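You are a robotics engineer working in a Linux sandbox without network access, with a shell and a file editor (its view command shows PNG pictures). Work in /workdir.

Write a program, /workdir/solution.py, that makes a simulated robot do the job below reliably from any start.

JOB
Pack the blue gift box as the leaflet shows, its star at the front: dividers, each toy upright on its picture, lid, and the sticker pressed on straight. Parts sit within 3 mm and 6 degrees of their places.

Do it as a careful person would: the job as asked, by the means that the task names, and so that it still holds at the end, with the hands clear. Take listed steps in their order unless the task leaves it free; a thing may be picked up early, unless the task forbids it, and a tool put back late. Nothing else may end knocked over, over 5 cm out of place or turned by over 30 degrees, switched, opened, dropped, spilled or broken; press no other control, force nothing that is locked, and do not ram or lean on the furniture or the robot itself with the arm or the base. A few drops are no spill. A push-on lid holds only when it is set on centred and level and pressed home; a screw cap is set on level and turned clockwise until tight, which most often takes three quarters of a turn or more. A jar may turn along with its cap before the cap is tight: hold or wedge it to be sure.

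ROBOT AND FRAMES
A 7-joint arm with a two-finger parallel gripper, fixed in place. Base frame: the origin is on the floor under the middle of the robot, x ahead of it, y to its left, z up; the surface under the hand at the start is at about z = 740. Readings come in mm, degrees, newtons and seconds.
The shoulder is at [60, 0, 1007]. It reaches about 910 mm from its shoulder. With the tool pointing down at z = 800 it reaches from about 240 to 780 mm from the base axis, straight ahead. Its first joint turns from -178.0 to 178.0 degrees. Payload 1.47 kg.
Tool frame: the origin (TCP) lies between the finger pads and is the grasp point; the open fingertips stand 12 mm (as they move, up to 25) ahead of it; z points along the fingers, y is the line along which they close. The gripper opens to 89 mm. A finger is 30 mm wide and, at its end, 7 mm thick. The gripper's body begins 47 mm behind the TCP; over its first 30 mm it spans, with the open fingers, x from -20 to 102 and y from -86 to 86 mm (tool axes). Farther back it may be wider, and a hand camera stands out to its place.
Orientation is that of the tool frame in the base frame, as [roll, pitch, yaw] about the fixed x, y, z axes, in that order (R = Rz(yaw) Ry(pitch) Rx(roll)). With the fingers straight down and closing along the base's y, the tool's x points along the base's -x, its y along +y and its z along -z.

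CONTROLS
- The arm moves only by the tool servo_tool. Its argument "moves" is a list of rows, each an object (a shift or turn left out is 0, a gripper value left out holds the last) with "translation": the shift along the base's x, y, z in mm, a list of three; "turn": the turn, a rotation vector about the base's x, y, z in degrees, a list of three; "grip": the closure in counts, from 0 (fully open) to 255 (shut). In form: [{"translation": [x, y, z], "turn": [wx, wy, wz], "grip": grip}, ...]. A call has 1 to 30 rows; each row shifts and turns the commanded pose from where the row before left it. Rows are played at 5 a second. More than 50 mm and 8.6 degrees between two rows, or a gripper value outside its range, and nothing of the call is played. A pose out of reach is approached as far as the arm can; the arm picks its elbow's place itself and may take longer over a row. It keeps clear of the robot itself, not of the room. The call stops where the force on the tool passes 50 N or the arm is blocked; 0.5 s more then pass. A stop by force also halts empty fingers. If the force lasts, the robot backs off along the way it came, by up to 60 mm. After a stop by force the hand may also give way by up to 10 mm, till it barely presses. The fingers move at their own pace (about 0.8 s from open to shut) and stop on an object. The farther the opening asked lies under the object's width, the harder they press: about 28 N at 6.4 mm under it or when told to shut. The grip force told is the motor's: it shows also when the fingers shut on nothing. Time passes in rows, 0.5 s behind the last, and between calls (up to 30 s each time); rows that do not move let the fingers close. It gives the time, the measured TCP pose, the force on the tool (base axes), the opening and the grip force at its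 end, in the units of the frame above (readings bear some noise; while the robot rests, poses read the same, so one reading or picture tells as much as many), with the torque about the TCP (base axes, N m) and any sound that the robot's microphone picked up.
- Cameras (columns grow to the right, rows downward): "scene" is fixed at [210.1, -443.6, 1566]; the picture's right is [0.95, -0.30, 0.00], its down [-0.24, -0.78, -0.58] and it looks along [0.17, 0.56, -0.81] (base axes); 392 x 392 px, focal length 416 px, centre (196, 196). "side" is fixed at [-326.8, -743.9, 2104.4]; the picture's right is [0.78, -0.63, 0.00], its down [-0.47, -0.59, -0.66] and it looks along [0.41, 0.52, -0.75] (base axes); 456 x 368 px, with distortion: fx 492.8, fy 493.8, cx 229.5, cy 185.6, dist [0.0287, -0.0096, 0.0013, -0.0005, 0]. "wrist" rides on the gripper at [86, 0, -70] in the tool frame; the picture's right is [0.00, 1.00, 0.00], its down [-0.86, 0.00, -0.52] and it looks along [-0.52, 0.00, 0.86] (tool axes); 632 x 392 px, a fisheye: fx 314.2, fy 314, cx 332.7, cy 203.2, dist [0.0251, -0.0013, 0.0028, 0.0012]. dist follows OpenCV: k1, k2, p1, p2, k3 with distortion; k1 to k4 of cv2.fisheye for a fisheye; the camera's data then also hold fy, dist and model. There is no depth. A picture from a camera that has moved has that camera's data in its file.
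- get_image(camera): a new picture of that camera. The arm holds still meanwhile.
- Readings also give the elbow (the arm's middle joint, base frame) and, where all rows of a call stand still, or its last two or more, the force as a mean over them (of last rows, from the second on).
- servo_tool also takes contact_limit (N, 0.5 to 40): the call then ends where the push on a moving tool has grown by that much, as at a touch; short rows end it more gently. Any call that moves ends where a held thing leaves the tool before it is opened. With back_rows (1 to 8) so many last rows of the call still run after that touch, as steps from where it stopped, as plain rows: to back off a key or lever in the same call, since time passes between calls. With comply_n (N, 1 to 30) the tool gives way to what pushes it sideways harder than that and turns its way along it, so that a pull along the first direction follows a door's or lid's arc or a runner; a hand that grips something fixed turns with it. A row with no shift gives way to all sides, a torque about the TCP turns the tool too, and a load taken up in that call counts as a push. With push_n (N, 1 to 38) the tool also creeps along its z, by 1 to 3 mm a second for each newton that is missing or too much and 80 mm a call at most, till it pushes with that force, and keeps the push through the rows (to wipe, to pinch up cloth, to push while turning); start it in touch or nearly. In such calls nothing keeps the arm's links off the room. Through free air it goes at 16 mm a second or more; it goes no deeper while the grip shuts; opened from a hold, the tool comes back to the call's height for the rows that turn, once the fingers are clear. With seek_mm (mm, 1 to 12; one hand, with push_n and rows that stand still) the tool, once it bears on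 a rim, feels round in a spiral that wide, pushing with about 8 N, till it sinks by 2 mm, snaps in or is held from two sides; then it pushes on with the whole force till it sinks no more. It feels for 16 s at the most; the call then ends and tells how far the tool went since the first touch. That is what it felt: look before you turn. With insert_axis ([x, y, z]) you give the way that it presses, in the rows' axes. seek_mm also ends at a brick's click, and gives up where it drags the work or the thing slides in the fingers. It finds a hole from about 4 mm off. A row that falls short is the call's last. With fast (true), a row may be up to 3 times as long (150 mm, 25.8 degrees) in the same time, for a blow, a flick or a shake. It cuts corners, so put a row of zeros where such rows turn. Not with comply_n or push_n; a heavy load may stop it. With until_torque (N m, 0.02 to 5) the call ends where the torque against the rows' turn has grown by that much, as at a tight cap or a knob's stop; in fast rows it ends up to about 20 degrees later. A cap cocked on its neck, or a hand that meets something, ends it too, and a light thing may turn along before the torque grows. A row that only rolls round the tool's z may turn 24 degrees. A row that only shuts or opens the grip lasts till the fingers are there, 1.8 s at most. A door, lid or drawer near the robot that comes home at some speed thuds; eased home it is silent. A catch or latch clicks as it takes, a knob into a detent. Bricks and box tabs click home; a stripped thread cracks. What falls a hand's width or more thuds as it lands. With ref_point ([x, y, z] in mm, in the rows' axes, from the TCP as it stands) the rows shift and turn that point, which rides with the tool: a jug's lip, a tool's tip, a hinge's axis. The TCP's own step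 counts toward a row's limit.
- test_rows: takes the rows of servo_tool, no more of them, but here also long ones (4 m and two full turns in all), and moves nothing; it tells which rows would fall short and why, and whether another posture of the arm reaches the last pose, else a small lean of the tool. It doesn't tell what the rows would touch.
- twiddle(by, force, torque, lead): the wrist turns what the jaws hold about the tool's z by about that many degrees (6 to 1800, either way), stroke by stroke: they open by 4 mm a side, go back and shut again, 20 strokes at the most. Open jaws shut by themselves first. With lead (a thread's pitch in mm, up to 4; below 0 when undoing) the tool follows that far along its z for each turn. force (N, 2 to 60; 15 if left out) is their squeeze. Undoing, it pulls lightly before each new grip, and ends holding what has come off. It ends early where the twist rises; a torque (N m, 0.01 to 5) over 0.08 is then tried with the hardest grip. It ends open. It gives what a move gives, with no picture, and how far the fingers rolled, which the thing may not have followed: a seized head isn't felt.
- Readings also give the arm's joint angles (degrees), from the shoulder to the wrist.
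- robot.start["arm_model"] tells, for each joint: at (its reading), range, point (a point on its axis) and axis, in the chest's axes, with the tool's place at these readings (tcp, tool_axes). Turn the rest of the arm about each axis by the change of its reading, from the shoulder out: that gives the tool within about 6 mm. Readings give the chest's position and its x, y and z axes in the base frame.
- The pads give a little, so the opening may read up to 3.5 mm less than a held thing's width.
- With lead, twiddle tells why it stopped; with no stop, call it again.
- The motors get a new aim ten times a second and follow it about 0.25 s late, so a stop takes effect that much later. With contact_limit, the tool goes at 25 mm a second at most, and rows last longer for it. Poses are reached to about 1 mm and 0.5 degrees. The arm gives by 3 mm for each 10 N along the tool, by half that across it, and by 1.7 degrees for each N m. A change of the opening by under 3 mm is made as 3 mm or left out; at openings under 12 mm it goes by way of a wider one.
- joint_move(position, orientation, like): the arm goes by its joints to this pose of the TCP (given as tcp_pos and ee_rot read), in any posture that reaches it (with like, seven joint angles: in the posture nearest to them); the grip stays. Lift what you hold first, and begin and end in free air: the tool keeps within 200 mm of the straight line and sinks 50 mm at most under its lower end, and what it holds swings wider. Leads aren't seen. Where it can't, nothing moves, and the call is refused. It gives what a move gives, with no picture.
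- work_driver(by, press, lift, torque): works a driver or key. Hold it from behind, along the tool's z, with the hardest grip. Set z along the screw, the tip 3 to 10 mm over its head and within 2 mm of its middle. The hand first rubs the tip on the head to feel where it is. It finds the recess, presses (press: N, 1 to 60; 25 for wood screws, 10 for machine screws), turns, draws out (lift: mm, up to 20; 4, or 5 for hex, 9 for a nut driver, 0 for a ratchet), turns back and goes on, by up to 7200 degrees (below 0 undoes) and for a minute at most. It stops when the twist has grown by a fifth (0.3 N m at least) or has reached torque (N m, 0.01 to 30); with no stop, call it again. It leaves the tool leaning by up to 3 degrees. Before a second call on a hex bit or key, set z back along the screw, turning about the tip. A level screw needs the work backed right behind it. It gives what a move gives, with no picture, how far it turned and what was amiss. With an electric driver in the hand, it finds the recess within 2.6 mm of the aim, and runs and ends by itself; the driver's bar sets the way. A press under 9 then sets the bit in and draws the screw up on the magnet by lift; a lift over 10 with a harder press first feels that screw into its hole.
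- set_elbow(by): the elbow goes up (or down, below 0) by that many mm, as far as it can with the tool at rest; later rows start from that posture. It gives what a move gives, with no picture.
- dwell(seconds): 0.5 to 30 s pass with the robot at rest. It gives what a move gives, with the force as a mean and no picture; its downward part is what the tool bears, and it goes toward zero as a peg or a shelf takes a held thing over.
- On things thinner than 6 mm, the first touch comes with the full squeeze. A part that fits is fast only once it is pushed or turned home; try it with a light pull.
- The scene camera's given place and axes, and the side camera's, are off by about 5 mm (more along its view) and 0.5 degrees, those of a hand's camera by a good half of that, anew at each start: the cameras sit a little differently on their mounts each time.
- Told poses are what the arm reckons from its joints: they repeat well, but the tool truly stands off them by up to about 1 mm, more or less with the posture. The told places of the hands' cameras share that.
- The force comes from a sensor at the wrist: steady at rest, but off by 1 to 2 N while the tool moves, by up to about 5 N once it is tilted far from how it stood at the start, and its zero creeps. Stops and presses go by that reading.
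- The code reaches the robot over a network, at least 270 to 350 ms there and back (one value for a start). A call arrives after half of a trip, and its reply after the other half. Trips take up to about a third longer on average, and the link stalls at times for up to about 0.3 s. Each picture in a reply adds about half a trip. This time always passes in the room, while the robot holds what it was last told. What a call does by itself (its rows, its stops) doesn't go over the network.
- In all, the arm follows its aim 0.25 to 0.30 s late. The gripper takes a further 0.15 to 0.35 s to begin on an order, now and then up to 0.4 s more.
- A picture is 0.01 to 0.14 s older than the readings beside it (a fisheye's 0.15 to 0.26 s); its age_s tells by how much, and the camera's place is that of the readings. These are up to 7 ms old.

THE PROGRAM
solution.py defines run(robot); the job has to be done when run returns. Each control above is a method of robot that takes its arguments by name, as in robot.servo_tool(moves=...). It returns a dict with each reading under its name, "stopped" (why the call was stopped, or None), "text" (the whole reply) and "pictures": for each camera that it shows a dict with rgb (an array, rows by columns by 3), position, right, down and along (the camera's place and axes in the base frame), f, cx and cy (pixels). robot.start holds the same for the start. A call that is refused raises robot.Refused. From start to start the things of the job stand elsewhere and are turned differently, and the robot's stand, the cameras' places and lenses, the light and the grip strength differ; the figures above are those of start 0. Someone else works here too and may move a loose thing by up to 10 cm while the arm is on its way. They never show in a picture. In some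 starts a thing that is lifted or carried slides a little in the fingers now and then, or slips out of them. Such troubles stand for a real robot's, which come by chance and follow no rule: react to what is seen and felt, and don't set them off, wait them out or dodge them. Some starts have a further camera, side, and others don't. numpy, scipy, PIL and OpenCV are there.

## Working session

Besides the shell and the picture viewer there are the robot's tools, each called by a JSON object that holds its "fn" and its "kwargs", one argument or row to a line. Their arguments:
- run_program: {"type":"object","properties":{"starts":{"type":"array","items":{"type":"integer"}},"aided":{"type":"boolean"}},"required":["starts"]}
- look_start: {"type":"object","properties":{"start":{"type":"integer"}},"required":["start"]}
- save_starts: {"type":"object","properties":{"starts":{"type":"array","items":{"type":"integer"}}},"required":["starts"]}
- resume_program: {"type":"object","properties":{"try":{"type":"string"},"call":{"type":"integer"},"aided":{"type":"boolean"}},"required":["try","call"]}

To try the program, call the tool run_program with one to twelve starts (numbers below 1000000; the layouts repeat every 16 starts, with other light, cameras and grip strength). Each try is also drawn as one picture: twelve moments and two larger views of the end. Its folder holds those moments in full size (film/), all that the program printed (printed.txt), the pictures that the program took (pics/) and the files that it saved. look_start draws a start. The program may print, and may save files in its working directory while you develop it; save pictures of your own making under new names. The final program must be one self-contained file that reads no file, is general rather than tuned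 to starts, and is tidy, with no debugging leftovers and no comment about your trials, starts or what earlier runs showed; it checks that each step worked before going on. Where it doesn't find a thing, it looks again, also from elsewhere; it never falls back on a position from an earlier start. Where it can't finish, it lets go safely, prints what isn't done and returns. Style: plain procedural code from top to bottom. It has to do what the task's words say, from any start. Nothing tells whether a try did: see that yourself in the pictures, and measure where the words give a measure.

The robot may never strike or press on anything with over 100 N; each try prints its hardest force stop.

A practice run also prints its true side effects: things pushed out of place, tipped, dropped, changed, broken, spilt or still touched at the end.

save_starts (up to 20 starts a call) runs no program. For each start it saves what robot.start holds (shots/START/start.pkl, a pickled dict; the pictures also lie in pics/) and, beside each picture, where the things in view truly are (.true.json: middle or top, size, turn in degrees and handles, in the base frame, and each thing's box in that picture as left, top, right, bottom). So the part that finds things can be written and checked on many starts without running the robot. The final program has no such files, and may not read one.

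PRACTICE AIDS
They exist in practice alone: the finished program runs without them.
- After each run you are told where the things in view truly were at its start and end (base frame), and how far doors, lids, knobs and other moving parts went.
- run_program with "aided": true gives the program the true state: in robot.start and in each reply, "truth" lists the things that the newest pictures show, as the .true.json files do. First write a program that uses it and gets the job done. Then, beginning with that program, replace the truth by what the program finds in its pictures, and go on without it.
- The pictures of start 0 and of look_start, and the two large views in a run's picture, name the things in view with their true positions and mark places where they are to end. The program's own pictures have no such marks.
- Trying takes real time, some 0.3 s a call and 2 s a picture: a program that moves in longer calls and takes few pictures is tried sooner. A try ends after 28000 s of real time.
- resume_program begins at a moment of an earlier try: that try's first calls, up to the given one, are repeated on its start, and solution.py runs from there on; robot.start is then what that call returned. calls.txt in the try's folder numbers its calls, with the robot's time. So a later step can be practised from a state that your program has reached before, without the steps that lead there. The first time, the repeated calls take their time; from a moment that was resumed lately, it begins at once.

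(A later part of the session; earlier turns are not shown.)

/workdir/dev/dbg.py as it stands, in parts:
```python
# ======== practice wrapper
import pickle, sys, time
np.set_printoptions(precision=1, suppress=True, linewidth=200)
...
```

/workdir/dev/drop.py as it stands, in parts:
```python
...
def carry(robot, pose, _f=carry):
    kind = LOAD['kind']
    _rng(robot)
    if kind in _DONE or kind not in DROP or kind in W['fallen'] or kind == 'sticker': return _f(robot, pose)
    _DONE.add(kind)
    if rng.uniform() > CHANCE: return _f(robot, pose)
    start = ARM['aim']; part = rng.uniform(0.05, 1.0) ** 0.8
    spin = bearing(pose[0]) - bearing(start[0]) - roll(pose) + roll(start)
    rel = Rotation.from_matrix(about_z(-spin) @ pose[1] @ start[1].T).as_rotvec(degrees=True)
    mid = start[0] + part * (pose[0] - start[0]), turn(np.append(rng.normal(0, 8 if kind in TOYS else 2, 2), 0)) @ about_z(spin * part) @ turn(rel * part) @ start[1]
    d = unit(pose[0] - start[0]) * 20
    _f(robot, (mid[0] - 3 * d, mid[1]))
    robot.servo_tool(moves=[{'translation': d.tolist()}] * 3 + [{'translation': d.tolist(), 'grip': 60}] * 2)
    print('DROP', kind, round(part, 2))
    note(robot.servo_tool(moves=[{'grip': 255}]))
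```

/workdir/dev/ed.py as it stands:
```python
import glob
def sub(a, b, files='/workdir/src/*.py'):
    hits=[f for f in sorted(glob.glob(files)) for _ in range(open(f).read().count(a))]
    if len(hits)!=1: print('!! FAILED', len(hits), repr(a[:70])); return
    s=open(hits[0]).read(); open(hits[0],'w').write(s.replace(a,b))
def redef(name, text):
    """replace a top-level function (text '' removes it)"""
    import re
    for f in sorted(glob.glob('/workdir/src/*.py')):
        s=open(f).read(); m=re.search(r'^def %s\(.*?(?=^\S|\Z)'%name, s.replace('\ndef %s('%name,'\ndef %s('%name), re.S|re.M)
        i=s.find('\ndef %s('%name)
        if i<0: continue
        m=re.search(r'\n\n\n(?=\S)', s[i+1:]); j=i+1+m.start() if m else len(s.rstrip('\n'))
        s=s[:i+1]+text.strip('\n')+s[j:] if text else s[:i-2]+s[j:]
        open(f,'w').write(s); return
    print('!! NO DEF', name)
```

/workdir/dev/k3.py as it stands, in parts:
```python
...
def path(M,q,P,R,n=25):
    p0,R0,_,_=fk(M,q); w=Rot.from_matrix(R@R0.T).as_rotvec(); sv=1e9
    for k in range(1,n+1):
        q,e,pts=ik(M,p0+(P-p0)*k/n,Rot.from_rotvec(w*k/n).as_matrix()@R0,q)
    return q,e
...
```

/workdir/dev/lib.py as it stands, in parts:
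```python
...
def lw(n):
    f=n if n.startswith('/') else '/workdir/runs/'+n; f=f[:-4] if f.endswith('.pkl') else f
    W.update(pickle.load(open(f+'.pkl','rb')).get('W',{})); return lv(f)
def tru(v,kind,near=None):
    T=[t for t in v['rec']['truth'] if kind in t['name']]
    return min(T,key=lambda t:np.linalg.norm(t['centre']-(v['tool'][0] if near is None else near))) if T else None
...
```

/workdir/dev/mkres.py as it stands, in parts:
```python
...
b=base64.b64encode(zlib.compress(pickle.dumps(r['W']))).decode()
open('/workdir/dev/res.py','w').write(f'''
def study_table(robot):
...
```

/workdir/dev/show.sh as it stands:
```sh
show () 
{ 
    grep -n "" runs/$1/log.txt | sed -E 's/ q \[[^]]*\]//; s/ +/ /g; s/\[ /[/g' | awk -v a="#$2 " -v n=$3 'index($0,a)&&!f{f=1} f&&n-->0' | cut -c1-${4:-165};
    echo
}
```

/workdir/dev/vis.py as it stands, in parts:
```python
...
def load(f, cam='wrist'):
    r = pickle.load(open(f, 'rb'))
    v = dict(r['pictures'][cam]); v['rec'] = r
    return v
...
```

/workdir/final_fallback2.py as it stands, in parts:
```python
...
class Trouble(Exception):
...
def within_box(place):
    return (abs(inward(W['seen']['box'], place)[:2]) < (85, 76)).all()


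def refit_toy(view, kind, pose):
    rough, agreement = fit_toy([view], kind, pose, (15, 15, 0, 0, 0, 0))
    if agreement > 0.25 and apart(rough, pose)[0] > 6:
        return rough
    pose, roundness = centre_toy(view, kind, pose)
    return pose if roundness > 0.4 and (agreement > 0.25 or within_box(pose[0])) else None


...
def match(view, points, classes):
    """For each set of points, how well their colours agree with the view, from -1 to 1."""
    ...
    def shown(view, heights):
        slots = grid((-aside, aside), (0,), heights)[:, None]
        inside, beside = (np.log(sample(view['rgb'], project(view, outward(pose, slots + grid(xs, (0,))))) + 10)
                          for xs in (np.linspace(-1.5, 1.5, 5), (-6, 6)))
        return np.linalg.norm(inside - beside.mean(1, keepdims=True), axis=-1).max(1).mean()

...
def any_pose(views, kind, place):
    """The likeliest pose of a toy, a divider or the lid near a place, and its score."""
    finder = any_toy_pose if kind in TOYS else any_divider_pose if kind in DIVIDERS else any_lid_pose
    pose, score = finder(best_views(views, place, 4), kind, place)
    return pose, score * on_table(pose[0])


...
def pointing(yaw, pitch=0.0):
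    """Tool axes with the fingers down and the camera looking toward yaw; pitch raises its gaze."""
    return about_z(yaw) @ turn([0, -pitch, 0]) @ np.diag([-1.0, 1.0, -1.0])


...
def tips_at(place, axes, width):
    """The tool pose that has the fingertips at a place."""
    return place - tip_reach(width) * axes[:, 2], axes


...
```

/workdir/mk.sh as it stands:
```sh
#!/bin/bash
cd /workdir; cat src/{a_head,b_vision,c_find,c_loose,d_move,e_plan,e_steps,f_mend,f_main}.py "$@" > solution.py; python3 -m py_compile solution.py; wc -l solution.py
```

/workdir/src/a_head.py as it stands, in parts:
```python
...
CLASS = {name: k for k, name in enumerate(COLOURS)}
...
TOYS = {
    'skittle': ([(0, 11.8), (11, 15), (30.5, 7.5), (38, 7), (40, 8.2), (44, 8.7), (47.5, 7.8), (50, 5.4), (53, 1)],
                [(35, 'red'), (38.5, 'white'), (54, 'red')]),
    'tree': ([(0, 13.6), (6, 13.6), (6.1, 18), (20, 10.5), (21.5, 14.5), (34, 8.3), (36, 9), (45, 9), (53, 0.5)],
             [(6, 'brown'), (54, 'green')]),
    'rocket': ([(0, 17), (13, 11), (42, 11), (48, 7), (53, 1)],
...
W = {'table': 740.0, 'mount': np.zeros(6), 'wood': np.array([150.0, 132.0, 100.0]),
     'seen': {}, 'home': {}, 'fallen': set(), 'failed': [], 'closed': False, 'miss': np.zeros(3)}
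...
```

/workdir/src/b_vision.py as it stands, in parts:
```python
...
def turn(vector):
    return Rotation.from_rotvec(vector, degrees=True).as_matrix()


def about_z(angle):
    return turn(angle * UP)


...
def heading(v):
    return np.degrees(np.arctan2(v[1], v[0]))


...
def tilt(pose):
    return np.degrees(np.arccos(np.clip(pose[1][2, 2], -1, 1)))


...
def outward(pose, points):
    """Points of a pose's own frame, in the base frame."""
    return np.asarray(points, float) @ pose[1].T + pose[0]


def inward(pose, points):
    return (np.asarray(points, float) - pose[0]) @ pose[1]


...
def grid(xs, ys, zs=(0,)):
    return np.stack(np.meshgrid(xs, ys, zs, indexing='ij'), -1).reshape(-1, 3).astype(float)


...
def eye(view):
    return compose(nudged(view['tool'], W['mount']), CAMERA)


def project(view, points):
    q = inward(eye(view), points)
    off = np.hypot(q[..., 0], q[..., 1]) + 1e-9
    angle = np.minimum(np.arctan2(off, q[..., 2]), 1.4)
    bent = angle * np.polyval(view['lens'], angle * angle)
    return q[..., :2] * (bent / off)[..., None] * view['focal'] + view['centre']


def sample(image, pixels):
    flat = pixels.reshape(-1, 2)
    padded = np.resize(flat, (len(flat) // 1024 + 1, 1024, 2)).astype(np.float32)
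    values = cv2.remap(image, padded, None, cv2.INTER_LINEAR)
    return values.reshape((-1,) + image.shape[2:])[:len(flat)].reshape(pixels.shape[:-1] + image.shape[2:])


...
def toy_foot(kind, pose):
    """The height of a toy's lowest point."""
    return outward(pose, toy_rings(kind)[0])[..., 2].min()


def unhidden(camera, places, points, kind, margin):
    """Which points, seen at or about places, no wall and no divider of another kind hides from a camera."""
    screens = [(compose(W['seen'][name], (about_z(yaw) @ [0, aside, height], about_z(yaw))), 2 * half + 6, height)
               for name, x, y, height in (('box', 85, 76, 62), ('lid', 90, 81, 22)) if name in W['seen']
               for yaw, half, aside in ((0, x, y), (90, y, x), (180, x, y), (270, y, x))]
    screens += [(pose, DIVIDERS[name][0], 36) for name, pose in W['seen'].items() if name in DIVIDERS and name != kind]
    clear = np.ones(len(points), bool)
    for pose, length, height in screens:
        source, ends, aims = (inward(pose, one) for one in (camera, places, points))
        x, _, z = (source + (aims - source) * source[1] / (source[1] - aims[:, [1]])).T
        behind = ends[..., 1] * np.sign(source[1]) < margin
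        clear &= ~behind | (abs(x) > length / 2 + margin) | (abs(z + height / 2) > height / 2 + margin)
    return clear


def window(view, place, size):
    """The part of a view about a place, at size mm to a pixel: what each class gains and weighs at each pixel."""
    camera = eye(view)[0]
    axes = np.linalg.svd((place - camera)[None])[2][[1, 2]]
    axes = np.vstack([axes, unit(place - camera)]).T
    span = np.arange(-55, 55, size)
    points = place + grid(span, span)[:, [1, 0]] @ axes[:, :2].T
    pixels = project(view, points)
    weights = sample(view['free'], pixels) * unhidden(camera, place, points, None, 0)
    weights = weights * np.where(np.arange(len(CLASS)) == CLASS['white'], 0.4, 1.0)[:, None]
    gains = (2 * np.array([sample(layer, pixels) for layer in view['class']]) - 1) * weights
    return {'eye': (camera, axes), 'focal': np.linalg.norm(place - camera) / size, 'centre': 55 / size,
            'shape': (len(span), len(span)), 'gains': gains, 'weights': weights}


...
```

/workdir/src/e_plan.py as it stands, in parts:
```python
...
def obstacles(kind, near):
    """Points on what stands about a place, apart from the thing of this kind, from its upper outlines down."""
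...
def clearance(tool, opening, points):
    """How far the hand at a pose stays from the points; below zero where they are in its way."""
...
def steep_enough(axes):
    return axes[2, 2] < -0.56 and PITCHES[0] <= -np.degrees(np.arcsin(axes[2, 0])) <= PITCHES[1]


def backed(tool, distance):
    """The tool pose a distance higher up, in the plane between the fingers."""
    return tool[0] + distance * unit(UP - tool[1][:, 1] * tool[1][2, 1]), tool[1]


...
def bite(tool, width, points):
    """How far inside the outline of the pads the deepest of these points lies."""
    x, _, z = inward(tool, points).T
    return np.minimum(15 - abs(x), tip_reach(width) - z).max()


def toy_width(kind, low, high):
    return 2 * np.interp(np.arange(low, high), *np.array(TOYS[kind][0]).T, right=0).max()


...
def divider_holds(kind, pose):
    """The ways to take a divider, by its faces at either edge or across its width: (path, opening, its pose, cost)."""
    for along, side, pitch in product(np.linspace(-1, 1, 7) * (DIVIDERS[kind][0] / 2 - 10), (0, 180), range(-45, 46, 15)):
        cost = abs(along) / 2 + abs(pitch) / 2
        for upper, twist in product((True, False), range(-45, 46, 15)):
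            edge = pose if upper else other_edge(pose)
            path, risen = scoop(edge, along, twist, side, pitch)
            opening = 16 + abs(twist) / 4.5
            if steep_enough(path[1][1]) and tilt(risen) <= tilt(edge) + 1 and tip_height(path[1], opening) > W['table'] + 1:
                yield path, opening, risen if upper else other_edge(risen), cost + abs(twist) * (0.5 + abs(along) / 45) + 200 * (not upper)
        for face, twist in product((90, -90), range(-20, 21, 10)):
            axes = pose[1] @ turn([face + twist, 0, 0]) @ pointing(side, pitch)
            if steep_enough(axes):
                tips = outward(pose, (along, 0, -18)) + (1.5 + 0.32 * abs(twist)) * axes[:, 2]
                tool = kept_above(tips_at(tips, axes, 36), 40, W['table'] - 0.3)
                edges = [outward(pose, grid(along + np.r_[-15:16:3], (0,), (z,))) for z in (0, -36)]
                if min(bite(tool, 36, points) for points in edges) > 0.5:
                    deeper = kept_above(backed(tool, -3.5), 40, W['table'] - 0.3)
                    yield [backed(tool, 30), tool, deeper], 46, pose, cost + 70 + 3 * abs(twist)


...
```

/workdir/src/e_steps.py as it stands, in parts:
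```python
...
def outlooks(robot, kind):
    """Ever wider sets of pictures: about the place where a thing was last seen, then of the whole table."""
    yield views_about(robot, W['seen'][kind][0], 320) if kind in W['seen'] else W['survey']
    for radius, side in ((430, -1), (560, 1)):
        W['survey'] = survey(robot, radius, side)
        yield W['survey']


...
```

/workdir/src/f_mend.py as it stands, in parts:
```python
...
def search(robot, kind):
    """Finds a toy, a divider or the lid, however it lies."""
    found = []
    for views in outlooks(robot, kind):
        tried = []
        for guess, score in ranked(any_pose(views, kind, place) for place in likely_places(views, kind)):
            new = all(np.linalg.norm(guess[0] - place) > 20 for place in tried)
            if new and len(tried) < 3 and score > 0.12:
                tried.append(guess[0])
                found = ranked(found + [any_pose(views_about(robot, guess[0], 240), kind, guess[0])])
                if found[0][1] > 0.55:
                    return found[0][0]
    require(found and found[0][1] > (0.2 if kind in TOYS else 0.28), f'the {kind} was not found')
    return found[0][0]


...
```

View /workdir/v/t.png

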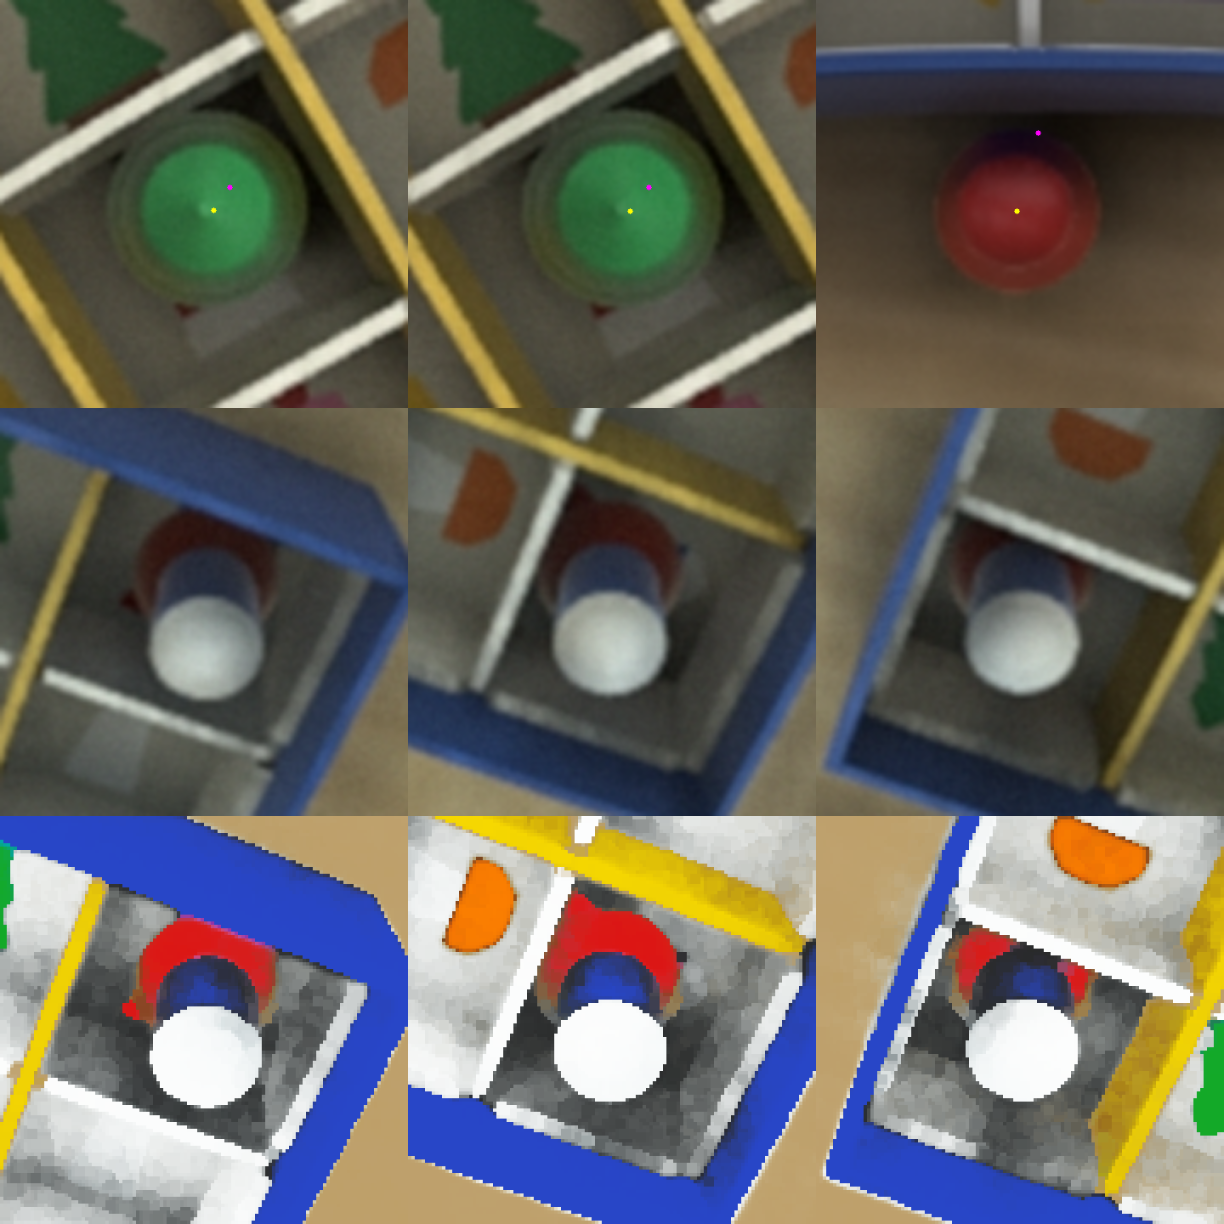

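```bash
cd /workdir/dev && python3 - <<'EOF'
import sys; sys.path.insert(0,'/workdir/dev')
from ed import *
sub("(source[1] - aims[:, [1]])","(source[1] - aims[:, [1]] + 1e-9)")
EOF
cat > t50.py <<'EOF'
from t32 import *
def variant(view, kind, pose, mode):
    camera = eye(view)[0]
    widest = max(radius * (camera[2] - pose[0][2]) / (camera[2] - pose[0][2] + 26 - height) for height, radius in TOYS[kind][0])
    spokes = np.array([about_z(angle)[:, 0] for angle in range(0, 360, 10)])
    logs = np.log(view['rgb'] + 10)
    place = pose[0]
    for step, count in ((1.0, 9), (0.3, 4), (0.1, 3)):
        places = place + step * grid(range(-count, count + 1), range(-count, count + 1))
        circles = np.arange(3, widest + 2.5, max(step, 0.4))[:, None, None] * spokes
        slopes = np.diff(sample(logs, project(view, places[:, None, None] + circles)), axis=1)
        if mode<3: slopes /= np.sqrt(np.linalg.norm(slopes, axis=-1, keepdims=True) + 0.005)
        else: slopes /= np.linalg.norm(slopes, axis=-1, keepdims=True) + 0.1*max(step,0.4)
        if mode==0 or mode==3 or (mode==1 and step<1): even = (slopes.mean(2) ** 2).sum((1, 2))
        if mode in (1,2) and (step==1 or mode==2): even = (np.median(slopes,2) ** 2).sum((1, 2))
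        if mode==4: even = (slopes.mean(2) ** 2).sum((1, 2))**2/(slopes**2).mean(2).sum((1,2))
        place = places[even.argmax()]
    s=slopes[even.argmax()]
    return place, (s.mean(1)**2).sum() / (s ** 2).mean(1).sum()
O=pickle.load(open(f'/tmp/o{sys.argv[1]}.pkl','rb')); out=[]
for run,p,kind,inb,ag,ro,d,e,tl in O:
    v=lw(f'{run}/{p}'); t=tru(v,kind); cam=eye(v)[0]
    pose=(np.array([cam[0],cam[1],W['table']+26+4*within_box(cam)]),np.eye(3))
    out.append((run,p,kind,inb,ag,np.nan if t is None else np.linalg.norm((pose[0]-t['centre'])[:2]),[np.r_[(P-t['centre'])[:2] if t else [np.nan]*2,r] for P,r in (variant(v,kind,pose,m) for m in range(5))]))
pickle.dump(out,open(f'/tmp/q{sys.argv[1]}.pkl','wb'))
EOF
python3 t50.py 0 & python3 t50.py 1; wait; cat > t51.py <<'EOF'
import pickle,numpy as np
np.set_printoptions(precision=2,suppress=True,linewidth=200)
O=pickle.load(open('/tmp/q0.pkl','rb'))+pickle.load(open('/tmp/q1.pkl','rb'))
for m in range(5):
    A=np.array([o[6][m] for o in O if o[5]<9]); N=np.array([o[6][m][2] for o in O if o[5]>30]); e=np.hypot(A[:,0],A[:,1]); B=np.array([o[6][0] for o in O if o[5]<9]); ok=np.hypot(B[:,0],B[:,1])<2.5
    print(m,'bad',(e>2.5).sum(),'rms',np.sqrt((e[e<2.5]**2).mean()).round(3),'diff',np.percentile(np.hypot(*(A-B)[ok,:2].T),[50,90,100]),'round',np.percentile(A[e<2.5,2],[0,2,10,50]),'none',np.sort(N))
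for o in O:
    if o[5]<9 and max(np.hypot(*x[:2]) for x in o[6])>2.5: print(o[:4],np.array([(np.hypot(*x[:2]),x[2]) for x in o[6]]).ravel())
EOF
python3 t51.py
```

```text
0 bad 10 rms 1.068 diff [0. 0. 0.] round [0.54 0.62 0.68 0.84] none [0.11 0.13 0.19 0.23 0.33 0.34 0.43]
1 bad 3 rms 1.081 diff [0. 0. 0.] round [0.52 0.55 0.67 0.84] none [0.11 0.13 0.17 0.23 0.33 0.34 0.43]
2 bad 3 rms 1.09 diff [0.14 0.32 0.45] round [0.49 0.55 0.66 0.82] none [0.1  0.13 0.17 0.21 0.32 0.33 0.42]
3 bad 6 rms 1.086 diff [0.  0.1 0.6] round [0.53 0.57 0.66 0.81] none [0.11 0.13 0.17 0.23 0.34 0.34 0.39]
4 bad 0 rms 1.095 diff [0.  0.1 0.6] round [0.53 0.55 0.65 0.8 ] none [0.13 0.15 0.19 0.23 0.34 0.34 0.43]
('050_start269', 'p039', 'tree', True) [5.38 0.31 1.48 0.53 1.43 0.53 4.91 0.38 1.48 0.57]
('050_start269', 'p050', 'tree', True) [5.91 0.31 1.49 0.53 1.55 0.51 1.49 0.56 1.49 0.56]
('050_start269', 'p061', 'tree', True) [5.59 0.32 1.75 0.54 1.52 0.53 5.33 0.38 1.75 0.57]
('050_start269', 'p072', 'tree', True) [5.54 0.3  1.62 0.52 1.61 0.49 1.62 0.55 1.62 0.55]
('049_start266', 'p044', 'skittle', False) [13.16  0.55 13.16  0.55 12.23  0.5   1.1   0.62  1.1   0.62]
('050_start269', 'p038', 'tree', True) [4.68 0.33 1.41 0.52 1.51 0.52 4.52 0.4  1.41 0.56]
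('050_start269', 'p049', 'tree', True) [5.88 0.32 1.75 0.52 1.61 0.51 1.75 0.55 1.77 0.55]
('050_start269', 'p060', 'tree', True) [5.81 0.31 5.81 0.31 5.37 0.32 5.37 0.36 1.83 0.54]
('050_start269', 'p071', 'tree', True) [5.59 0.31 5.59 0.31 5.13 0.31 5.15 0.37 1.52 0.55]
('050_start269', 'p082', 'tree', True) [5.86 0.31 1.65 0.53 1.73 0.53 5.03 0.37 1.73 0.56]
```

```bash
cd /workdir/dev && python3 - <<'EOF'
import sys; sys.path.insert(0,'/workdir/dev')
from ed import *
sub("""        slopes /= np.sqrt(np.linalg.norm(slopes, axis=-1, keepdims=True) + 0.005)
        even = (slopes.mean(2) ** 2).sum((1, 2))
        place = places[even.argmax()]
    return (place, pose[1]), even.max() / (slopes[even.argmax()] ** 2).mean(1).sum()
""","""        slopes /= np.linalg.norm(slopes, axis=-1, keepdims=True) + 0.1 * max(step, 0.4)
        even = (slopes.mean(2) ** 2).sum((1, 2))
        roundness = even / ((slopes ** 2).mean(2).sum((1, 2)) + 1e-9)
        best = (even * roundness).argmax()
        place = places[best]
    return (place, pose[1]), roundness[best]
""")
EOF
cat > t52.py <<'EOF'
from t32 import *
def groups():
    for d in sorted(glob.glob('/workdir/runs/049_start*')+glob.glob('/workdir/runs/05[0-9]_start*')):
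        run=d.split('/')[-1]; pics=[]; seen=set()
        for l in open(d+'/log.txt'):
            m=re.match(r'#\d+ (p\d+) (\S+)',l)
            if m: pics.append((m[1],m[2]))
            m=re.match(r'\s+any_pose (\w+) \[(.*?)\]',l)
            if m and m[1] in TOYS and len(pics)>=4 and all('views_about<search' in p[1] for p in pics[-4:]):
                place=np.array(m[2].split(),float); key=(m[1],tuple((place[:2]/15).round()))
                if key not in seen: yield run,m[1],[p[0] for p in pics[-4:]],place
                seen.add(key); pics=[]
w0=window
def w1(view, place, size):
    part=w0(view,place,size); d=CLASS['dark']; b=CLASS['blue']
    dark=(part['gains'][d]+part['weights'][d])/2
    if MODE==1: part['gains'][b]+=dark; part['weights'][b]-=dark
    if MODE==2:
        for k in range(len(CLASS)):
            if k not in (d,CLASS['white']): part['gains'][k]+=dark; part['weights'][k]-=dark
    return part
window=w1
par=int(sys.argv[1])
for i,(run,kind,ps,place) in enumerate(groups()):
    if i%2!=par: continue
    V=[lw(f'{run}/{p}') for p in ps]; T=[t for v in V for t in v['rec']['truth'] if kind in t['name']]
    t=T[0] if T else dict(centre=np.zeros(3),tilt=-1); s=''
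    true=np.linalg.norm((place-t['centre'])[:2])<30
    for MODE in (0,2):
        P,q=any_pose(V,kind,place); s+=f" | {q:.2f} e{np.linalg.norm(P[0]-t['centre']):.0f} t{tilt(P):.0f}"
    print('TRUE ' if true else 'false',run[-3:],ps[0],kind,'box'*bool(within_box(place)),t['tilt'],s,flush=True)
EOF
time (python3 t52.py 0 > /tmp/a.txt & python3 t52.py 1 > /tmp/b.txt; wait); cat /tmp/a.txt /tmp/b.txt | sort
```

```text
TRUE  264 p034 rocket  98  | 0.87 e1 t97 | 0.87 e1 t97
TRUE  264 p043 rocket  98  | 0.88 e1 t97 | 0.88 e1 t97
TRUE  264 p052 rocket  0  | 0.76 e2 t0 | 0.76 e2 t0
TRUE  264 p065 tree  0  | 0.88 e1 t0 | 0.88 e1 t0
TRUE  264 p076 tree  0  | 0.92 e1 t0 | 0.92 e1 t0
TRUE  264 p098 bell  0  | 0.85 e3 t0 | 0.85 e3 t0
TRUE  264 p111 tower  93  | 0.86 e1 t91 | 0.86 e1 t91
TRUE  264 p120 tower  93  | 0.87 e2 t92 | 0.87 e2 t92
TRUE  264 p129 tower  0  | 0.82 e1 t0 | 0.82 e1 t0
TRUE  264 p142 cupcake box 0  | 0.68 e2 t1 | 0.68 e2 t1
TRUE  265 p032 rocket  0  | 0.78 e1 t0 | 0.78 e1 t0
TRUE  266 p040 skittle  0  | 0.69 e2 t0 | 0.69 e2 t0
TRUE  266 p062 bell  0  | 0.72 e2 t0 | 0.72 e2 t0
TRUE  266 p075 tower  93  | 0.86 e2 t93 | 0.86 e2 t93
TRUE  266 p084 tower  0  | 0.83 e1 t0 | 0.83 e1 t0
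TRUE  266 p097 cupcake  77  | 0.85 e2 t79 | 0.85 e2 t79
TRUE  266 p106 cupcake  0  | 0.81 e1 t1 | 0.81 e1 t1
TRUE  267 p040 tree  0  | 0.94 e2 t0 | 0.94 e2 t0
TRUE  267 p050 tree  103  | 0.91 e1 t101 | 0.91 e1 t101
TRUE  267 p059 tree  103  | 0.91 e1 t102 | 0.91 e1 t102
TRUE  267 p068 tree  0  | 0.93 e1 t0 | 0.93 e1 t0
TRUE  267 p085 toadstool box 4  | 0.77 e4 t20 | 0.77 e4 t20
TRUE  267 p094 toadstool box 4  | 0.77 e4 t23 | 0.77 e4 t23
TRUE  267 p112 toadstool  0  | 0.84 e2 t2 | 0.84 e2 t2
TRUE  267 p125 lighthouse box 0  | 0.51 e1 t1 | 0.51 e1 t1
TRUE  267 p143 lighthouse box 0  | 0.50 e1 t0 | 0.50 e1 t0
TRUE  267 p183 cupcake  77  | 0.84 e2 t78 | 0.84 e2 t78
TRUE  267 p192 cupcake  0  | 0.81 e1 t0 | 0.81 e1 t0
TRUE  267 p205 drum  90  | 0.87 e3 t91 | 0.87 e3 t91
TRUE  267 p214 drum  0  | 0.64 e4 t0 | 0.64 e4 t0
TRUE  268 p046 lighthouse box 0  | 0.46 e2 t0 | 0.46 e2 t0
TRUE  268 p087 bell  0  | 0.86 e2 t0 | 0.86 e2 t0
TRUE  268 p100 tower  93  | 0.81 e1 t91 | 0.81 e1 t91
TRUE  268 p109 tower  0  | 0.83 e1 t0 | 0.83 e1 t0
TRUE  268 p119 tower  0  | 0.83 e0 t0 | 0.83 e0 t0
TRUE  269 p034 tree box 0  | 0.84 e1 t0 | 0.84 e1 t0
TRUE  270 p073 rocket box 0  | 0.17 e1 t2 | 0.17 e1 t2
TRUE  270 p122 tree box 0  | 0.76 e1 t1 | 0.76 e1 t1
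TRUE  270 p135 skittle box 77  | 0.82 e1 t79 | 0.82 e1 t79
TRUE  271 p035 rocket box 0  | 0.20 e2 t1 | 0.20 e2 t1
false 265 p042 rocket  0  | 0.00 e1249 t76 | 0.00 e1249 t76
false 265 p046 rocket  0  | 0.11 e1016 t90 | 0.11 e1016 t90
false 265 p050 rocket  0  | 0.07 e1040 t10 | 0.07 e1040 t10
false 265 p066 rocket  0  | 0.04 e1222 t125 | 0.04 e1222 t125
false 265 p070 rocket  0  | 0.11 e1037 t79 | 0.11 e1037 t79
false 265 p074 rocket box 0  | 0.14 e1101 t7 | 0.14 e1101 t7
false 265 p087 rocket  0  | 0.08 e1021 t88 | 0.08 e1021 t88
false 265 p097 rocket box 0  | 0.06 e1014 t78 | 0.06 e1014 t78
false 265 p120 rocket  0  | 0.00 e1162 t64 | 0.00 e1162 t64
false 265 p128 rocket  0  | 0.08 e1038 t88 | 0.08 e1038 t88
false 265 p156 rocket  0  | 0.06 e1014 t94 | 0.06 e1014 t94
false 265 p160 rocket  0  | 0.04 e1009 t7 | 0.04 e1009 t7
false 265 p169 rocket  0  | 0.00 e1128 t88 | 0.00 e1128 t88
false 265 p173 rocket  0  | 0.10 e949 t79 | 0.10 e949 t79
false 265 p197 rocket  0  | 0.06 e1035 t79 | 0.06 e1035 t79
false 267 p129 lighthouse  0  | 0.14 e383 t156 | 0.14 e383 t156
false 267 p133 lighthouse box 0  | 0.11 e67 t164 | 0.11 e67 t164
false 267 p153 lighthouse box 0  | 0.13 e68 t156 | 0.13 e68 t156
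false 267 p157 lighthouse box 0  | 0.12 e67 t168 | 0.12 e67 t168
false 268 p050 lighthouse  0  | 0.00 e250 t174 | 0.00 e250 t174
false 268 p064 lighthouse  0  | 0.00 e324 t167 | 0.00 e324 t167
false 270 p087 rocket  0  | 0.04 e164 t5 | 0.04 e164 t5
false 270 p091 rocket  0  | 0.04 e125 t125 | 0.04 e125 t125
false 270 p105 rocket box 0  | 0.24 e1 t2 | 0.24 e1 t2
false 270 p109 rocket box 0  | 0.07 e118 t12 | 0.07 e118 t12
false 271 p031 rocket  0  | 0.04 e330 t124 | 0.04 e330 t124
false 271 p039 rocket box 0  | 0.09 e125 t9 | 0.09 e125 t9
false 271 p053 rocket  0  | 0.06 e337 t69 | 0.06 e337 t69
false 271 p067 rocket  0  | 0.10 e218 t79 | 0.10 e218 t79
false 271 p102 rocket  0  | 0.11 e217 t79 | 0.11 e217 t79
false 271 p116 rocket  0  | 0.12 e217 t76 | 0.12 e217 t76
false 271 p137 rocket  0  | 0.07 e262 t91 | 0.07 e262 t91
false 271 p151 rocket  0  | 0.05 e146 t92 | 0.05 e146 t92
false 271 p165 rocket  0  | 0.11 e217 t76 | 0.11 e217 t76
false 271 p200 rocket  0  | 0.07 e233 t88 | 0.07 e233 t88
false 271 p213 rocket  0  | 0.04 e314 t124 | 0.04 e314 t124
false 271 p235 rocket  0  | 0.09 e379 t87 | 0.09 e379 t87
false 271 p253 rocket  0  | 0.11 e218 t75 | 0.11 e218 t75
false 271 p257 rocket  0  | 0.09 e254 t80 | 0.09 e254 t80
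real	1m42.651s
user	3m20.915s
sys	0m0.669s
```

```bash
cd /workdir/dev && sed -i "s/^window=w1/import lib; lib.window=w1/; s/for MODE in (0,2)/for MODE in (0,1,2)/" t52.py && (python3 t52.py 0 > /tmp/a.txt & python3 t52.py 1 > /tmp/b.txt; wait); cat /tmp/a.txt /tmp/b.txt | sort | awk '/TRUE/ && /box/ {print} /false/ {n=split($0,a,"|"); if (a[2]+0>0.12||a[3]+0>0.12||a[4]+0>0.12) print}'
```

```text
TRUE  264 p142 cupcake box 0  | 0.68 e2 t1 | 0.68 e2 t1 | 0.69 e2 t1
TRUE  267 p085 toadstool box 4  | 0.77 e4 t20 | 0.77 e4 t20 | 0.77 e4 t20
TRUE  267 p094 toadstool box 4  | 0.77 e4 t23 | 0.77 e4 t23 | 0.78 e3 t20
TRUE  267 p125 lighthouse box 0  | 0.51 e1 t1 | 0.51 e1 t1 | 0.52 e2 t1
TRUE  267 p143 lighthouse box 0  | 0.50 e1 t0 | 0.50 e1 t0 | 0.51 e1 t1
TRUE  268 p046 lighthouse box 0  | 0.46 e2 t0 | 0.46 e2 t0 | 0.47 e2 t0
TRUE  269 p034 tree box 0  | 0.84 e1 t0 | 0.84 e1 t0 | 0.87 e1 t1
TRUE  270 p073 rocket box 0  | 0.17 e1 t2 | 0.49 e1 t0 | 0.53 e1 t1
TRUE  270 p122 tree box 0  | 0.76 e1 t1 | 0.76 e1 t1 | 0.82 e2 t1
TRUE  270 p135 skittle box 77  | 0.82 e1 t79 | 0.82 e1 t79 | 0.83 e2 t79
TRUE  271 p035 rocket box 0  | 0.20 e2 t1 | 0.49 e1 t1 | 0.54 e1 t1
false 265 p074 rocket box 0  | 0.14 e1101 t7 | 0.14 e1102 t10 | 0.15 e1102 t8
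false 267 p129 lighthouse  0  | 0.14 e383 t156 | 0.14 e383 t156 | 0.13 e380 t163
false 267 p153 lighthouse box 0  | 0.13 e68 t156 | 0.13 e68 t156 | 0.14 e68 t159
false 267 p157 lighthouse box 0  | 0.12 e67 t168 | 0.12 e67 t168 | 0.13 e61 t161
false 270 p105 rocket box 0  | 0.24 e1 t2 | 0.52 e1 t1 | 0.19 e24 t113
false 271 p067 rocket  0  | 0.10 e218 t79 | 0.10 e218 t79 | 0.13 e214 t79
false 271 p102 rocket  0  | 0.11 e217 t79 | 0.11 e217 t79 | 0.13 e214 t79
false 271 p116 rocket  0  | 0.12 e217 t76 | 0.12 e217 t76 | 0.14 e214 t76
false 271 p165 rocket  0  | 0.11 e217 t76 | 0.11 e217 t76 | 0.13 e213 t77
false 271 p235 rocket  0  | 0.09 e379 t87 | 0.09 e379 t87 | 0.19 e331 t97
false 271 p253 rocket  0  | 0.11 e218 t75 | 0.11 e218 t75 | 0.13 e216 t71
```

```bash
cd /workdir/dev && python3 - <<'EOF'
import sys; sys.path.insert(0,'/workdir/dev')
from ed import *
sub("""    gains = (2 * np.array([sample(layer, pixels) for layer in view['class']]) - 1) * weights
""","""    shown = np.array([sample(layer, pixels) for layer in view['class']])
    # In the shade blue looks dark, so dark pixels don't speak against blue.
    unsure = np.outer(np.arange(len(CLASS)) == CLASS['blue'], shown[CLASS['dark']])
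    gains, weights = (2 * shown - 1 + unsure) * weights, (1 - unsure) * weights
""")
sub("""    found = []
    for views in outlooks(robot, kind):
        tried = []""","""    sure, enough = (0.42, 0.2) if kind in TOYS else (0.55, 0.28)
    found = []
    for views in outlooks(robot, kind):
        tried = []""")
sub("if found[0][1] > 0.55:","if found[0][1] > sure:")
sub("found[0][1] > (0.2 if kind in TOYS else 0.28)","found[0][1] > enough")
sub("return pose if roundness > 0.4 and","return pose if roundness > 0.42 and")
EOF
cat > t53.py <<'EOF'
from t32 import *
run='050_start270'; V=[lw(f'{run}/p{k}') for k in range(135,139)]; kind='skittle'; t=tru(V[-1],kind)
P,s=any_pose(V,kind,np.array(t['centre'])); box=W['seen']['box']; W['failed']=[]
print(inward(box,P[0]),box[1].T@P[1][:,2],tilt(P),toy_foot(kind,P))
around=obstacles(kind,P[0]); pose=P[0], about_z(heading(P[1][:, 2])) @ turn([0, tilt(P), 0])
res=[]
for height, spin, slant in product((42,34,26,18,11), range(0, 360, 15), range(-180, 180, 10)):
    axes = pose[1] @ pointing(spin, slant)
    if steep_enough(axes):
        width, core = toy_width(kind, height - 12, height + 12), outward(pose, grid((0,), (0,), height - np.r_[20:33:2]))
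        for depth,spare,aside in product((-3,1,6),(4,),(0,-3,3,-6,6)):
            tool=tips_at(core[3] + depth * axes[:, 2]+aside*axes[:,1], axes, width)
            res.append((clearance(tool,width+spare,around),height,spin,slant,depth,abs(aside),round(bite(tool,width,core),1),round(width+spare)))
for depth in (-3,1,6):
  for aside in (0,3,6):
    print(depth,aside,[tuple(np.round(r,1).tolist()) for r in sorted([r for r in res if r[4]==depth and r[5]==aside],reverse=True)[:2]])
EOF
python3 t53.py
```

```text
[-58.44  -5.01  22.94] [-0.82 -0.53  0.21] 77.90334240035416 745.1274404184044
-3 0 [(-2.5, 34.0, 180.0, -120.0, -3.0, 0.0, -0.0, 26.0), (-2.7, 18.0, 180.0, -80.0, -3.0, 0.0, -2.0, 34.0)]
-3 3 [(-0.9, 26.0, 180.0, -90.0, -3.0, 3.0, -3.0, 32.0), (-0.9, 26.0, 0.0, 90.0, -3.0, 3.0, -3.0, 32.0)]
-3 6 [(-1.5, 34.0, 165.0, -110.0, -3.0, 6.0, -0.9, 26.0), (-1.7, 34.0, 180.0, -100.0, -3.0, 6.0, -2.0, 26.0)]
1 0 [(-2.5, 34.0, 180.0, -120.0, 1.0, 0.0, 4.0, 26.0), (-2.8, 34.0, 195.0, -100.0, 1.0, 0.0, 2.0, 26.0)]
1 3 [(-2.2, 34.0, 180.0, -110.0, 1.0, 3.0, 3.1, 26.0), (-2.6, 34.0, 180.0, -100.0, 1.0, 3.0, 2.0, 26.0)]
1 6 [(-1.9, 34.0, 165.0, -110.0, 1.0, 6.0, 3.1, 26.0), (-2.0, 34.0, 180.0, -100.0, 1.0, 6.0, 2.0, 26.0)]
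6 0 [(-3.9, 34.0, 180.0, -120.0, 6.0, 0.0, 9.0, 26.0), (-3.9, 26.0, 180.0, -100.0, 6.0, 0.0, 7.0, 32.0)]
6 3 [(-3.2, 42.0, 180.0, -120.0, 6.0, 3.0, 9.0, 21.0), (-3.3, 34.0, 180.0, -110.0, 6.0, 3.0, 8.1, 26.0)]
6 6 [(-2.9, 34.0, 180.0, -110.0, 6.0, 6.0, 8.1, 26.0), (-3.1, 34.0, 180.0, -100.0, 6.0, 6.0, 7.0, 26.0)]
```

```bash
cd /workdir && source dev/show.sh; show 050_start270 159 14 200; show 050_start270 206 12 200; show 050_start270 251 12 200; show 048_start258 77 12 200;  show 048_start258 124 12 200; show 050_start270 298 16 200
```

```text
212:#159 p030 views_about<search<recover 
213: any_pose right divider [10.8 514.4 742. ] -> [10.9 515.1 744.4] [84.8 -0.1 -31.4] 0.88
214: #160 334s grip<open_to<right_divider [12.3, 498.8, 897.8] F [-0.7, 0.2, 0.3] w 45.5
215: #161 335s move<lift<travel [11.6, 498.4, 929.2] F [-1.0, 0.1, 0.0] w 45.5
216: REFUSED joint_move it found no way there; nothing moved {'position': [-45.5773640981438, 570.5577120610839, 930.0], 'orientation': [180.0, 30.000000000000018, 148.62300240145973], 'like': [100.48
217: #162 337s move<swing<travel [9.4, 502.4, 929.6] F [-0.9, 0.2, 0.2] w 45.5
218: #163 338s move<travel<seize [9.5, 502.4, 929.5] F [-0.8, 0.1, 0.3] w 45.5
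219: #164 339s move<seize<take [9.5, 502.4, 929.5] F [-0.8, 0.2, 0.3] w 45.5
220: #165 340s seize<take<take [9.5, 502.4, 929.5] F [-0.8, 0.2, 0.2] w 45.5
221: #166 341s seize<take<take [9.5, 502.4, 929.5] F [-1.0, -0.1, 0.3] w 45.5
222: #167 343s grip<seize<take [9.2, 502.5, 929.4] F [-1.1, 0.2, 0.3] w 0.0
223:TROUBLE the fingers missed the right divider
224: #168 344s grip<open_to<let_go [9.2, 502.5, 929.4] F [-0.8, 0.3, 0.2] w 10.0
225: #169 346s move<lift<let_go [9.3, 502.4, 934.8] F [-0.8, 0.2, -0.1] w 10.0

269:#206 p040 views_about<search<recover 
270: any_pose right divider [11. 515.2 744.5] -> [10.9 515.1 743.7] [85.2 -0.1 -31.4] 0.89
271: #207 440s grip<open_to<right_divider [11.6, 499.6, 897.6] F [-1.0, 0.3, 0.3] w 46.5
272: #208 441s move<lift<travel [12.7, 499.3, 929.7] F [-1.3, 0.4, 0.5] w 46.5
273: #209 447s swing<travel<seize [86.0, 490.7, 930.3] F [-1.7, 0.4, 1.6] w 46.5
274: #210 449s move<travel<seize [85.9, 490.3, 831.0] F [-1.6, 0.5, 1.7] w 46.5
275: #211 450s move<seize<take [85.3, 490.8, 798.5] F [-1.4, 0.3, 1.8] w 46.5
276: #212 452s seize<take<take [85.6, 490.4, 768.6] F [-1.7, 0.4, 1.5] w 46.5
277: #213 454s grip<seize<take [85.7, 490.1, 769.0] F [-1.4, -0.4, 2.5] w 0.0
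278:TROUBLE the fingers missed the right divider
279: #214 456s grip<open_to<let_go [86.6, 490.9, 769.3] F [-1.0, 0.7, 4.3] w 9.5
280: #215 458s move<lift<let_go [85.9, 490.7, 796.6] F [-1.6, 0.4, 1.4] w 10.0

323:#251 p050 views_about<search<recover 
324: any_pose right divider [9.3 517.6 745.1] -> [9.1 517.5 744.1] [-84.5 0.1 149.8] 0.88
325: #252 545s grip<open_to<right_divider [11.3, 501.8, 897.2] F [-0.9, -0.1, 0.2] w 46.5
326: #253 546s move<lift<travel [10.9, 501.6, 930.6] F [-1.4, -0.3, 0.0] w 46.5
327: #254 552s swing<travel<seize [-38.7, 566.2, 929.5] F [-0.9, -0.2, 0.6] w 46.5
328: #255 553s move<travel<seize [-38.3, 566.0, 827.1] F [-0.7, -0.1, 0.5] w 46.5
329: #256 554s move<seize<take [-38.9, 566.5, 795.5] F [-1.2, -0.2, 0.6] w 46.5
330: #257 557s seize<take<take [-38.3, 565.9, 763.6] F [-0.9, -0.5, 1.0] w 46.5
331: #258 559s grip<seize<take [-38.5, 566.3, 764.7] F [-1.5, -0.3, 3.3] w 36.0
332: #259 561s move<lift<take [-38.8, 565.3, 793.8] F [-0.8, -0.2, 0.3] w 36.0
333: #260 562s move<lift<take [-38.1, 565.7, 846.1] F [-0.8, -0.2, 0.7] w 36.0
334: #261 567s carry<carry<travel [357.5, 560.1, 910.5] F [-1.0, 0.0, 0.7] w 36.0

93:#77 p018 views_about<search<recover 
94: any_pose back divider [56.5 733.8 741.8] -> [57. 734.2 742.9] [-92.6 -1.7 -47.4] 0.82
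95: #78 442s grip<open_to<right_divider [57.5, 658.5, 902.3] F [0.0, 0.4, 0.2] w 46.1
96: #79 443s move<lift<travel [57.2, 652.2, 929.0] F [0.0, 0.4, -0.4] w 46.1
97: #80 448s swing<travel<seize [2.0, 770.2, 930.1] F [-0.6, -0.2, -1.0] w 46.1
98: #81 449s move<travel<seize [2.6, 770.8, 830.6] F [-0.2, -0.1, -1.3] w 46.1
99: #82 451s move<seize<take [2.8, 771.3, 800.1] F [-0.3, -0.2, -1.6] w 46.1
100: #83 455s seize<take<right_divider [2.3, 769.7, 768.9] F [-0.4, -0.5, -1.0] w 46.1
101: #84 457s grip<seize<take [2.6, 770.4, 770.9] F [-0.1, -0.1, 2.3] w 0.0
102:TROUBLE the fingers missed the back divider
103: #85 458s grip<open_to<let_go [0.9, 770.5, 771.4] F [-0.9, -0.7, 3.2] w 9.6
104: #86 460s move<lift<let_go [2.6, 769.6, 796.1] F [-0.5, -0.1, -1.3] w 9.9

149:#124 p028 views_about<search<recover 
150: any_pose back divider [51.7 734.4 739.9] -> [51.8 734.4 740.1] [-93.9 -0.1 -43.8] 0.90
151: #125 550s grip<open_to<right_divider [53.5, 658.7, 902.6] F [0.2, 0.4, 0.0] w 46.1
152: #126 551s move<lift<travel [53.3, 653.4, 929.1] F [-0.2, 0.5, 0.1] w 46.1
153: #127 556s swing<travel<seize [-5.6, 765.0, 929.5] F [-0.5, -0.2, -1.2] w 46.1
154: #128 558s move<travel<seize [-6.4, 765.2, 829.5] F [0.0, -0.2, -1.4] w 46.1
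155: #129 560s move<seize<take [-6.1, 765.3, 798.6] F [-0.6, -0.4, -1.3] w 46.1
156: #130 563s seize<take<right_divider [-5.8, 765.3, 767.7] F [-0.8, -0.3, -1.3] w 46.1
157: #131 565s grip<seize<take [-6.1, 765.3, 768.2] F [-0.2, -0.2, 0.7] w 35.8
158: #132 566s move<lift<take [-6.2, 764.7, 796.8] F [-0.6, -0.8, -1.0] w 35.8
159: #133 568s move<lift<take [-6.5, 764.5, 849.2] F [-0.3, -0.2, -1.7] w 35.8
160: #134 572s carry<travel<set_down [193.1, 620.7, 914.9] F [-0.5, -0.6, -1.7] w 35.8

378:#298 p059 views_about<search<recover 
379: any_pose right divider [346.6 494.5 805.6] -> [346.7 494.4 804.9] [88.7 0.1 -84.9] 0.90
380: #299 658s grip<open_to<right_divider [339.0, 480.4, 897.6] F [-1.0, 0.1, 0.7] w 26.5
381: #300 660s move<lift<travel [338.7, 480.6, 928.9] F [-1.1, 0.0, 0.7] w 26.0
382: #301 663s swing<travel<seize [316.5, 507.0, 929.7] F [1.6, -1.9, 1.0] w 26.0
383: #302 665s move<travel<seize [317.1, 506.8, 875.8] F [1.6, -2.1, 1.2] w 26.0
384: #303 666s move<seize<take [317.0, 507.3, 844.1] F [1.4, -1.5, 0.7] w 26.0
385: #304 669s seize<take<take [347.3, 509.5, 838.6] F [1.6, -2.1, 0.8] w 26.0
386: #305 671s grip<seize<take [348.4, 509.7, 839.8] F [2.7, -2.0, 3.2] w 3.5
387: #306 672s move<lift<take [347.4, 509.9, 868.4] F [1.7, -2.1, 0.7] w 3.2
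388: #307 674s move<lift<take [347.9, 509.6, 920.8] F [1.6, -2.0, 0.6] w 3.2
389: #308 678s carry<carry<travel [25.6, 567.0, 921.3] F [-1.4, -0.2, 1.2] w 3.2
390: #309 680s move<travel<set_down [25.9, 566.3, 877.1] F [-1.0, -0.2, 1.0] w 3.2
391: #310 681s move<set_down<put_back [26.1, 567.0, 853.1] F [-1.2, -0.2, 1.1] w 0.0
392:TROUBLE the right divider slipped out of the fingers
393: #311 682s grip<open_to<let_go [25.6, 566.6, 852.8] F [-1.3, -0.1, 1.1] w 10.0
```

```bash
cd /workdir && python3 - <<'EOF'
import sys; sys.path.insert(0,'/workdir/dev')
from ed import *
sub("yield [backed(tool, 30), tool, deeper], 46, pose, cost + 70 + 3 * abs(twist)","yield [backed(tool, 30), tool, deeper], 46, pose, cost + 70 + 3 * abs(twist) + abs(pitch)")
sub("part = rng.uniform(0.05, 1.0) ** 0.8","part = rng.uniform(globals().get('LOW', 0.05), 1.0) ** 0.8",'/workdir/dev/drop.py')
EOF
cat > dev/x7.py <<'EOF'
DROP = list(TOYS); CHANCE = 0.75; EARLY = 0; LOW = 0.5
def close_lid(robot): raise SystemExit
EOF
./mk.sh dev/drop.py dev/x7.py dev/dbg.py; sed -i 's/^import pickle, sys, time$/import pickle, sys, time, warnings; warnings.filterwarnings("ignore", "Gimbal")/' dev/dbg.py; ./mk.sh dev/drop.py dev/x7.py dev/dbg.py
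```

```text
1977 solution.py
1977 solution.py
```

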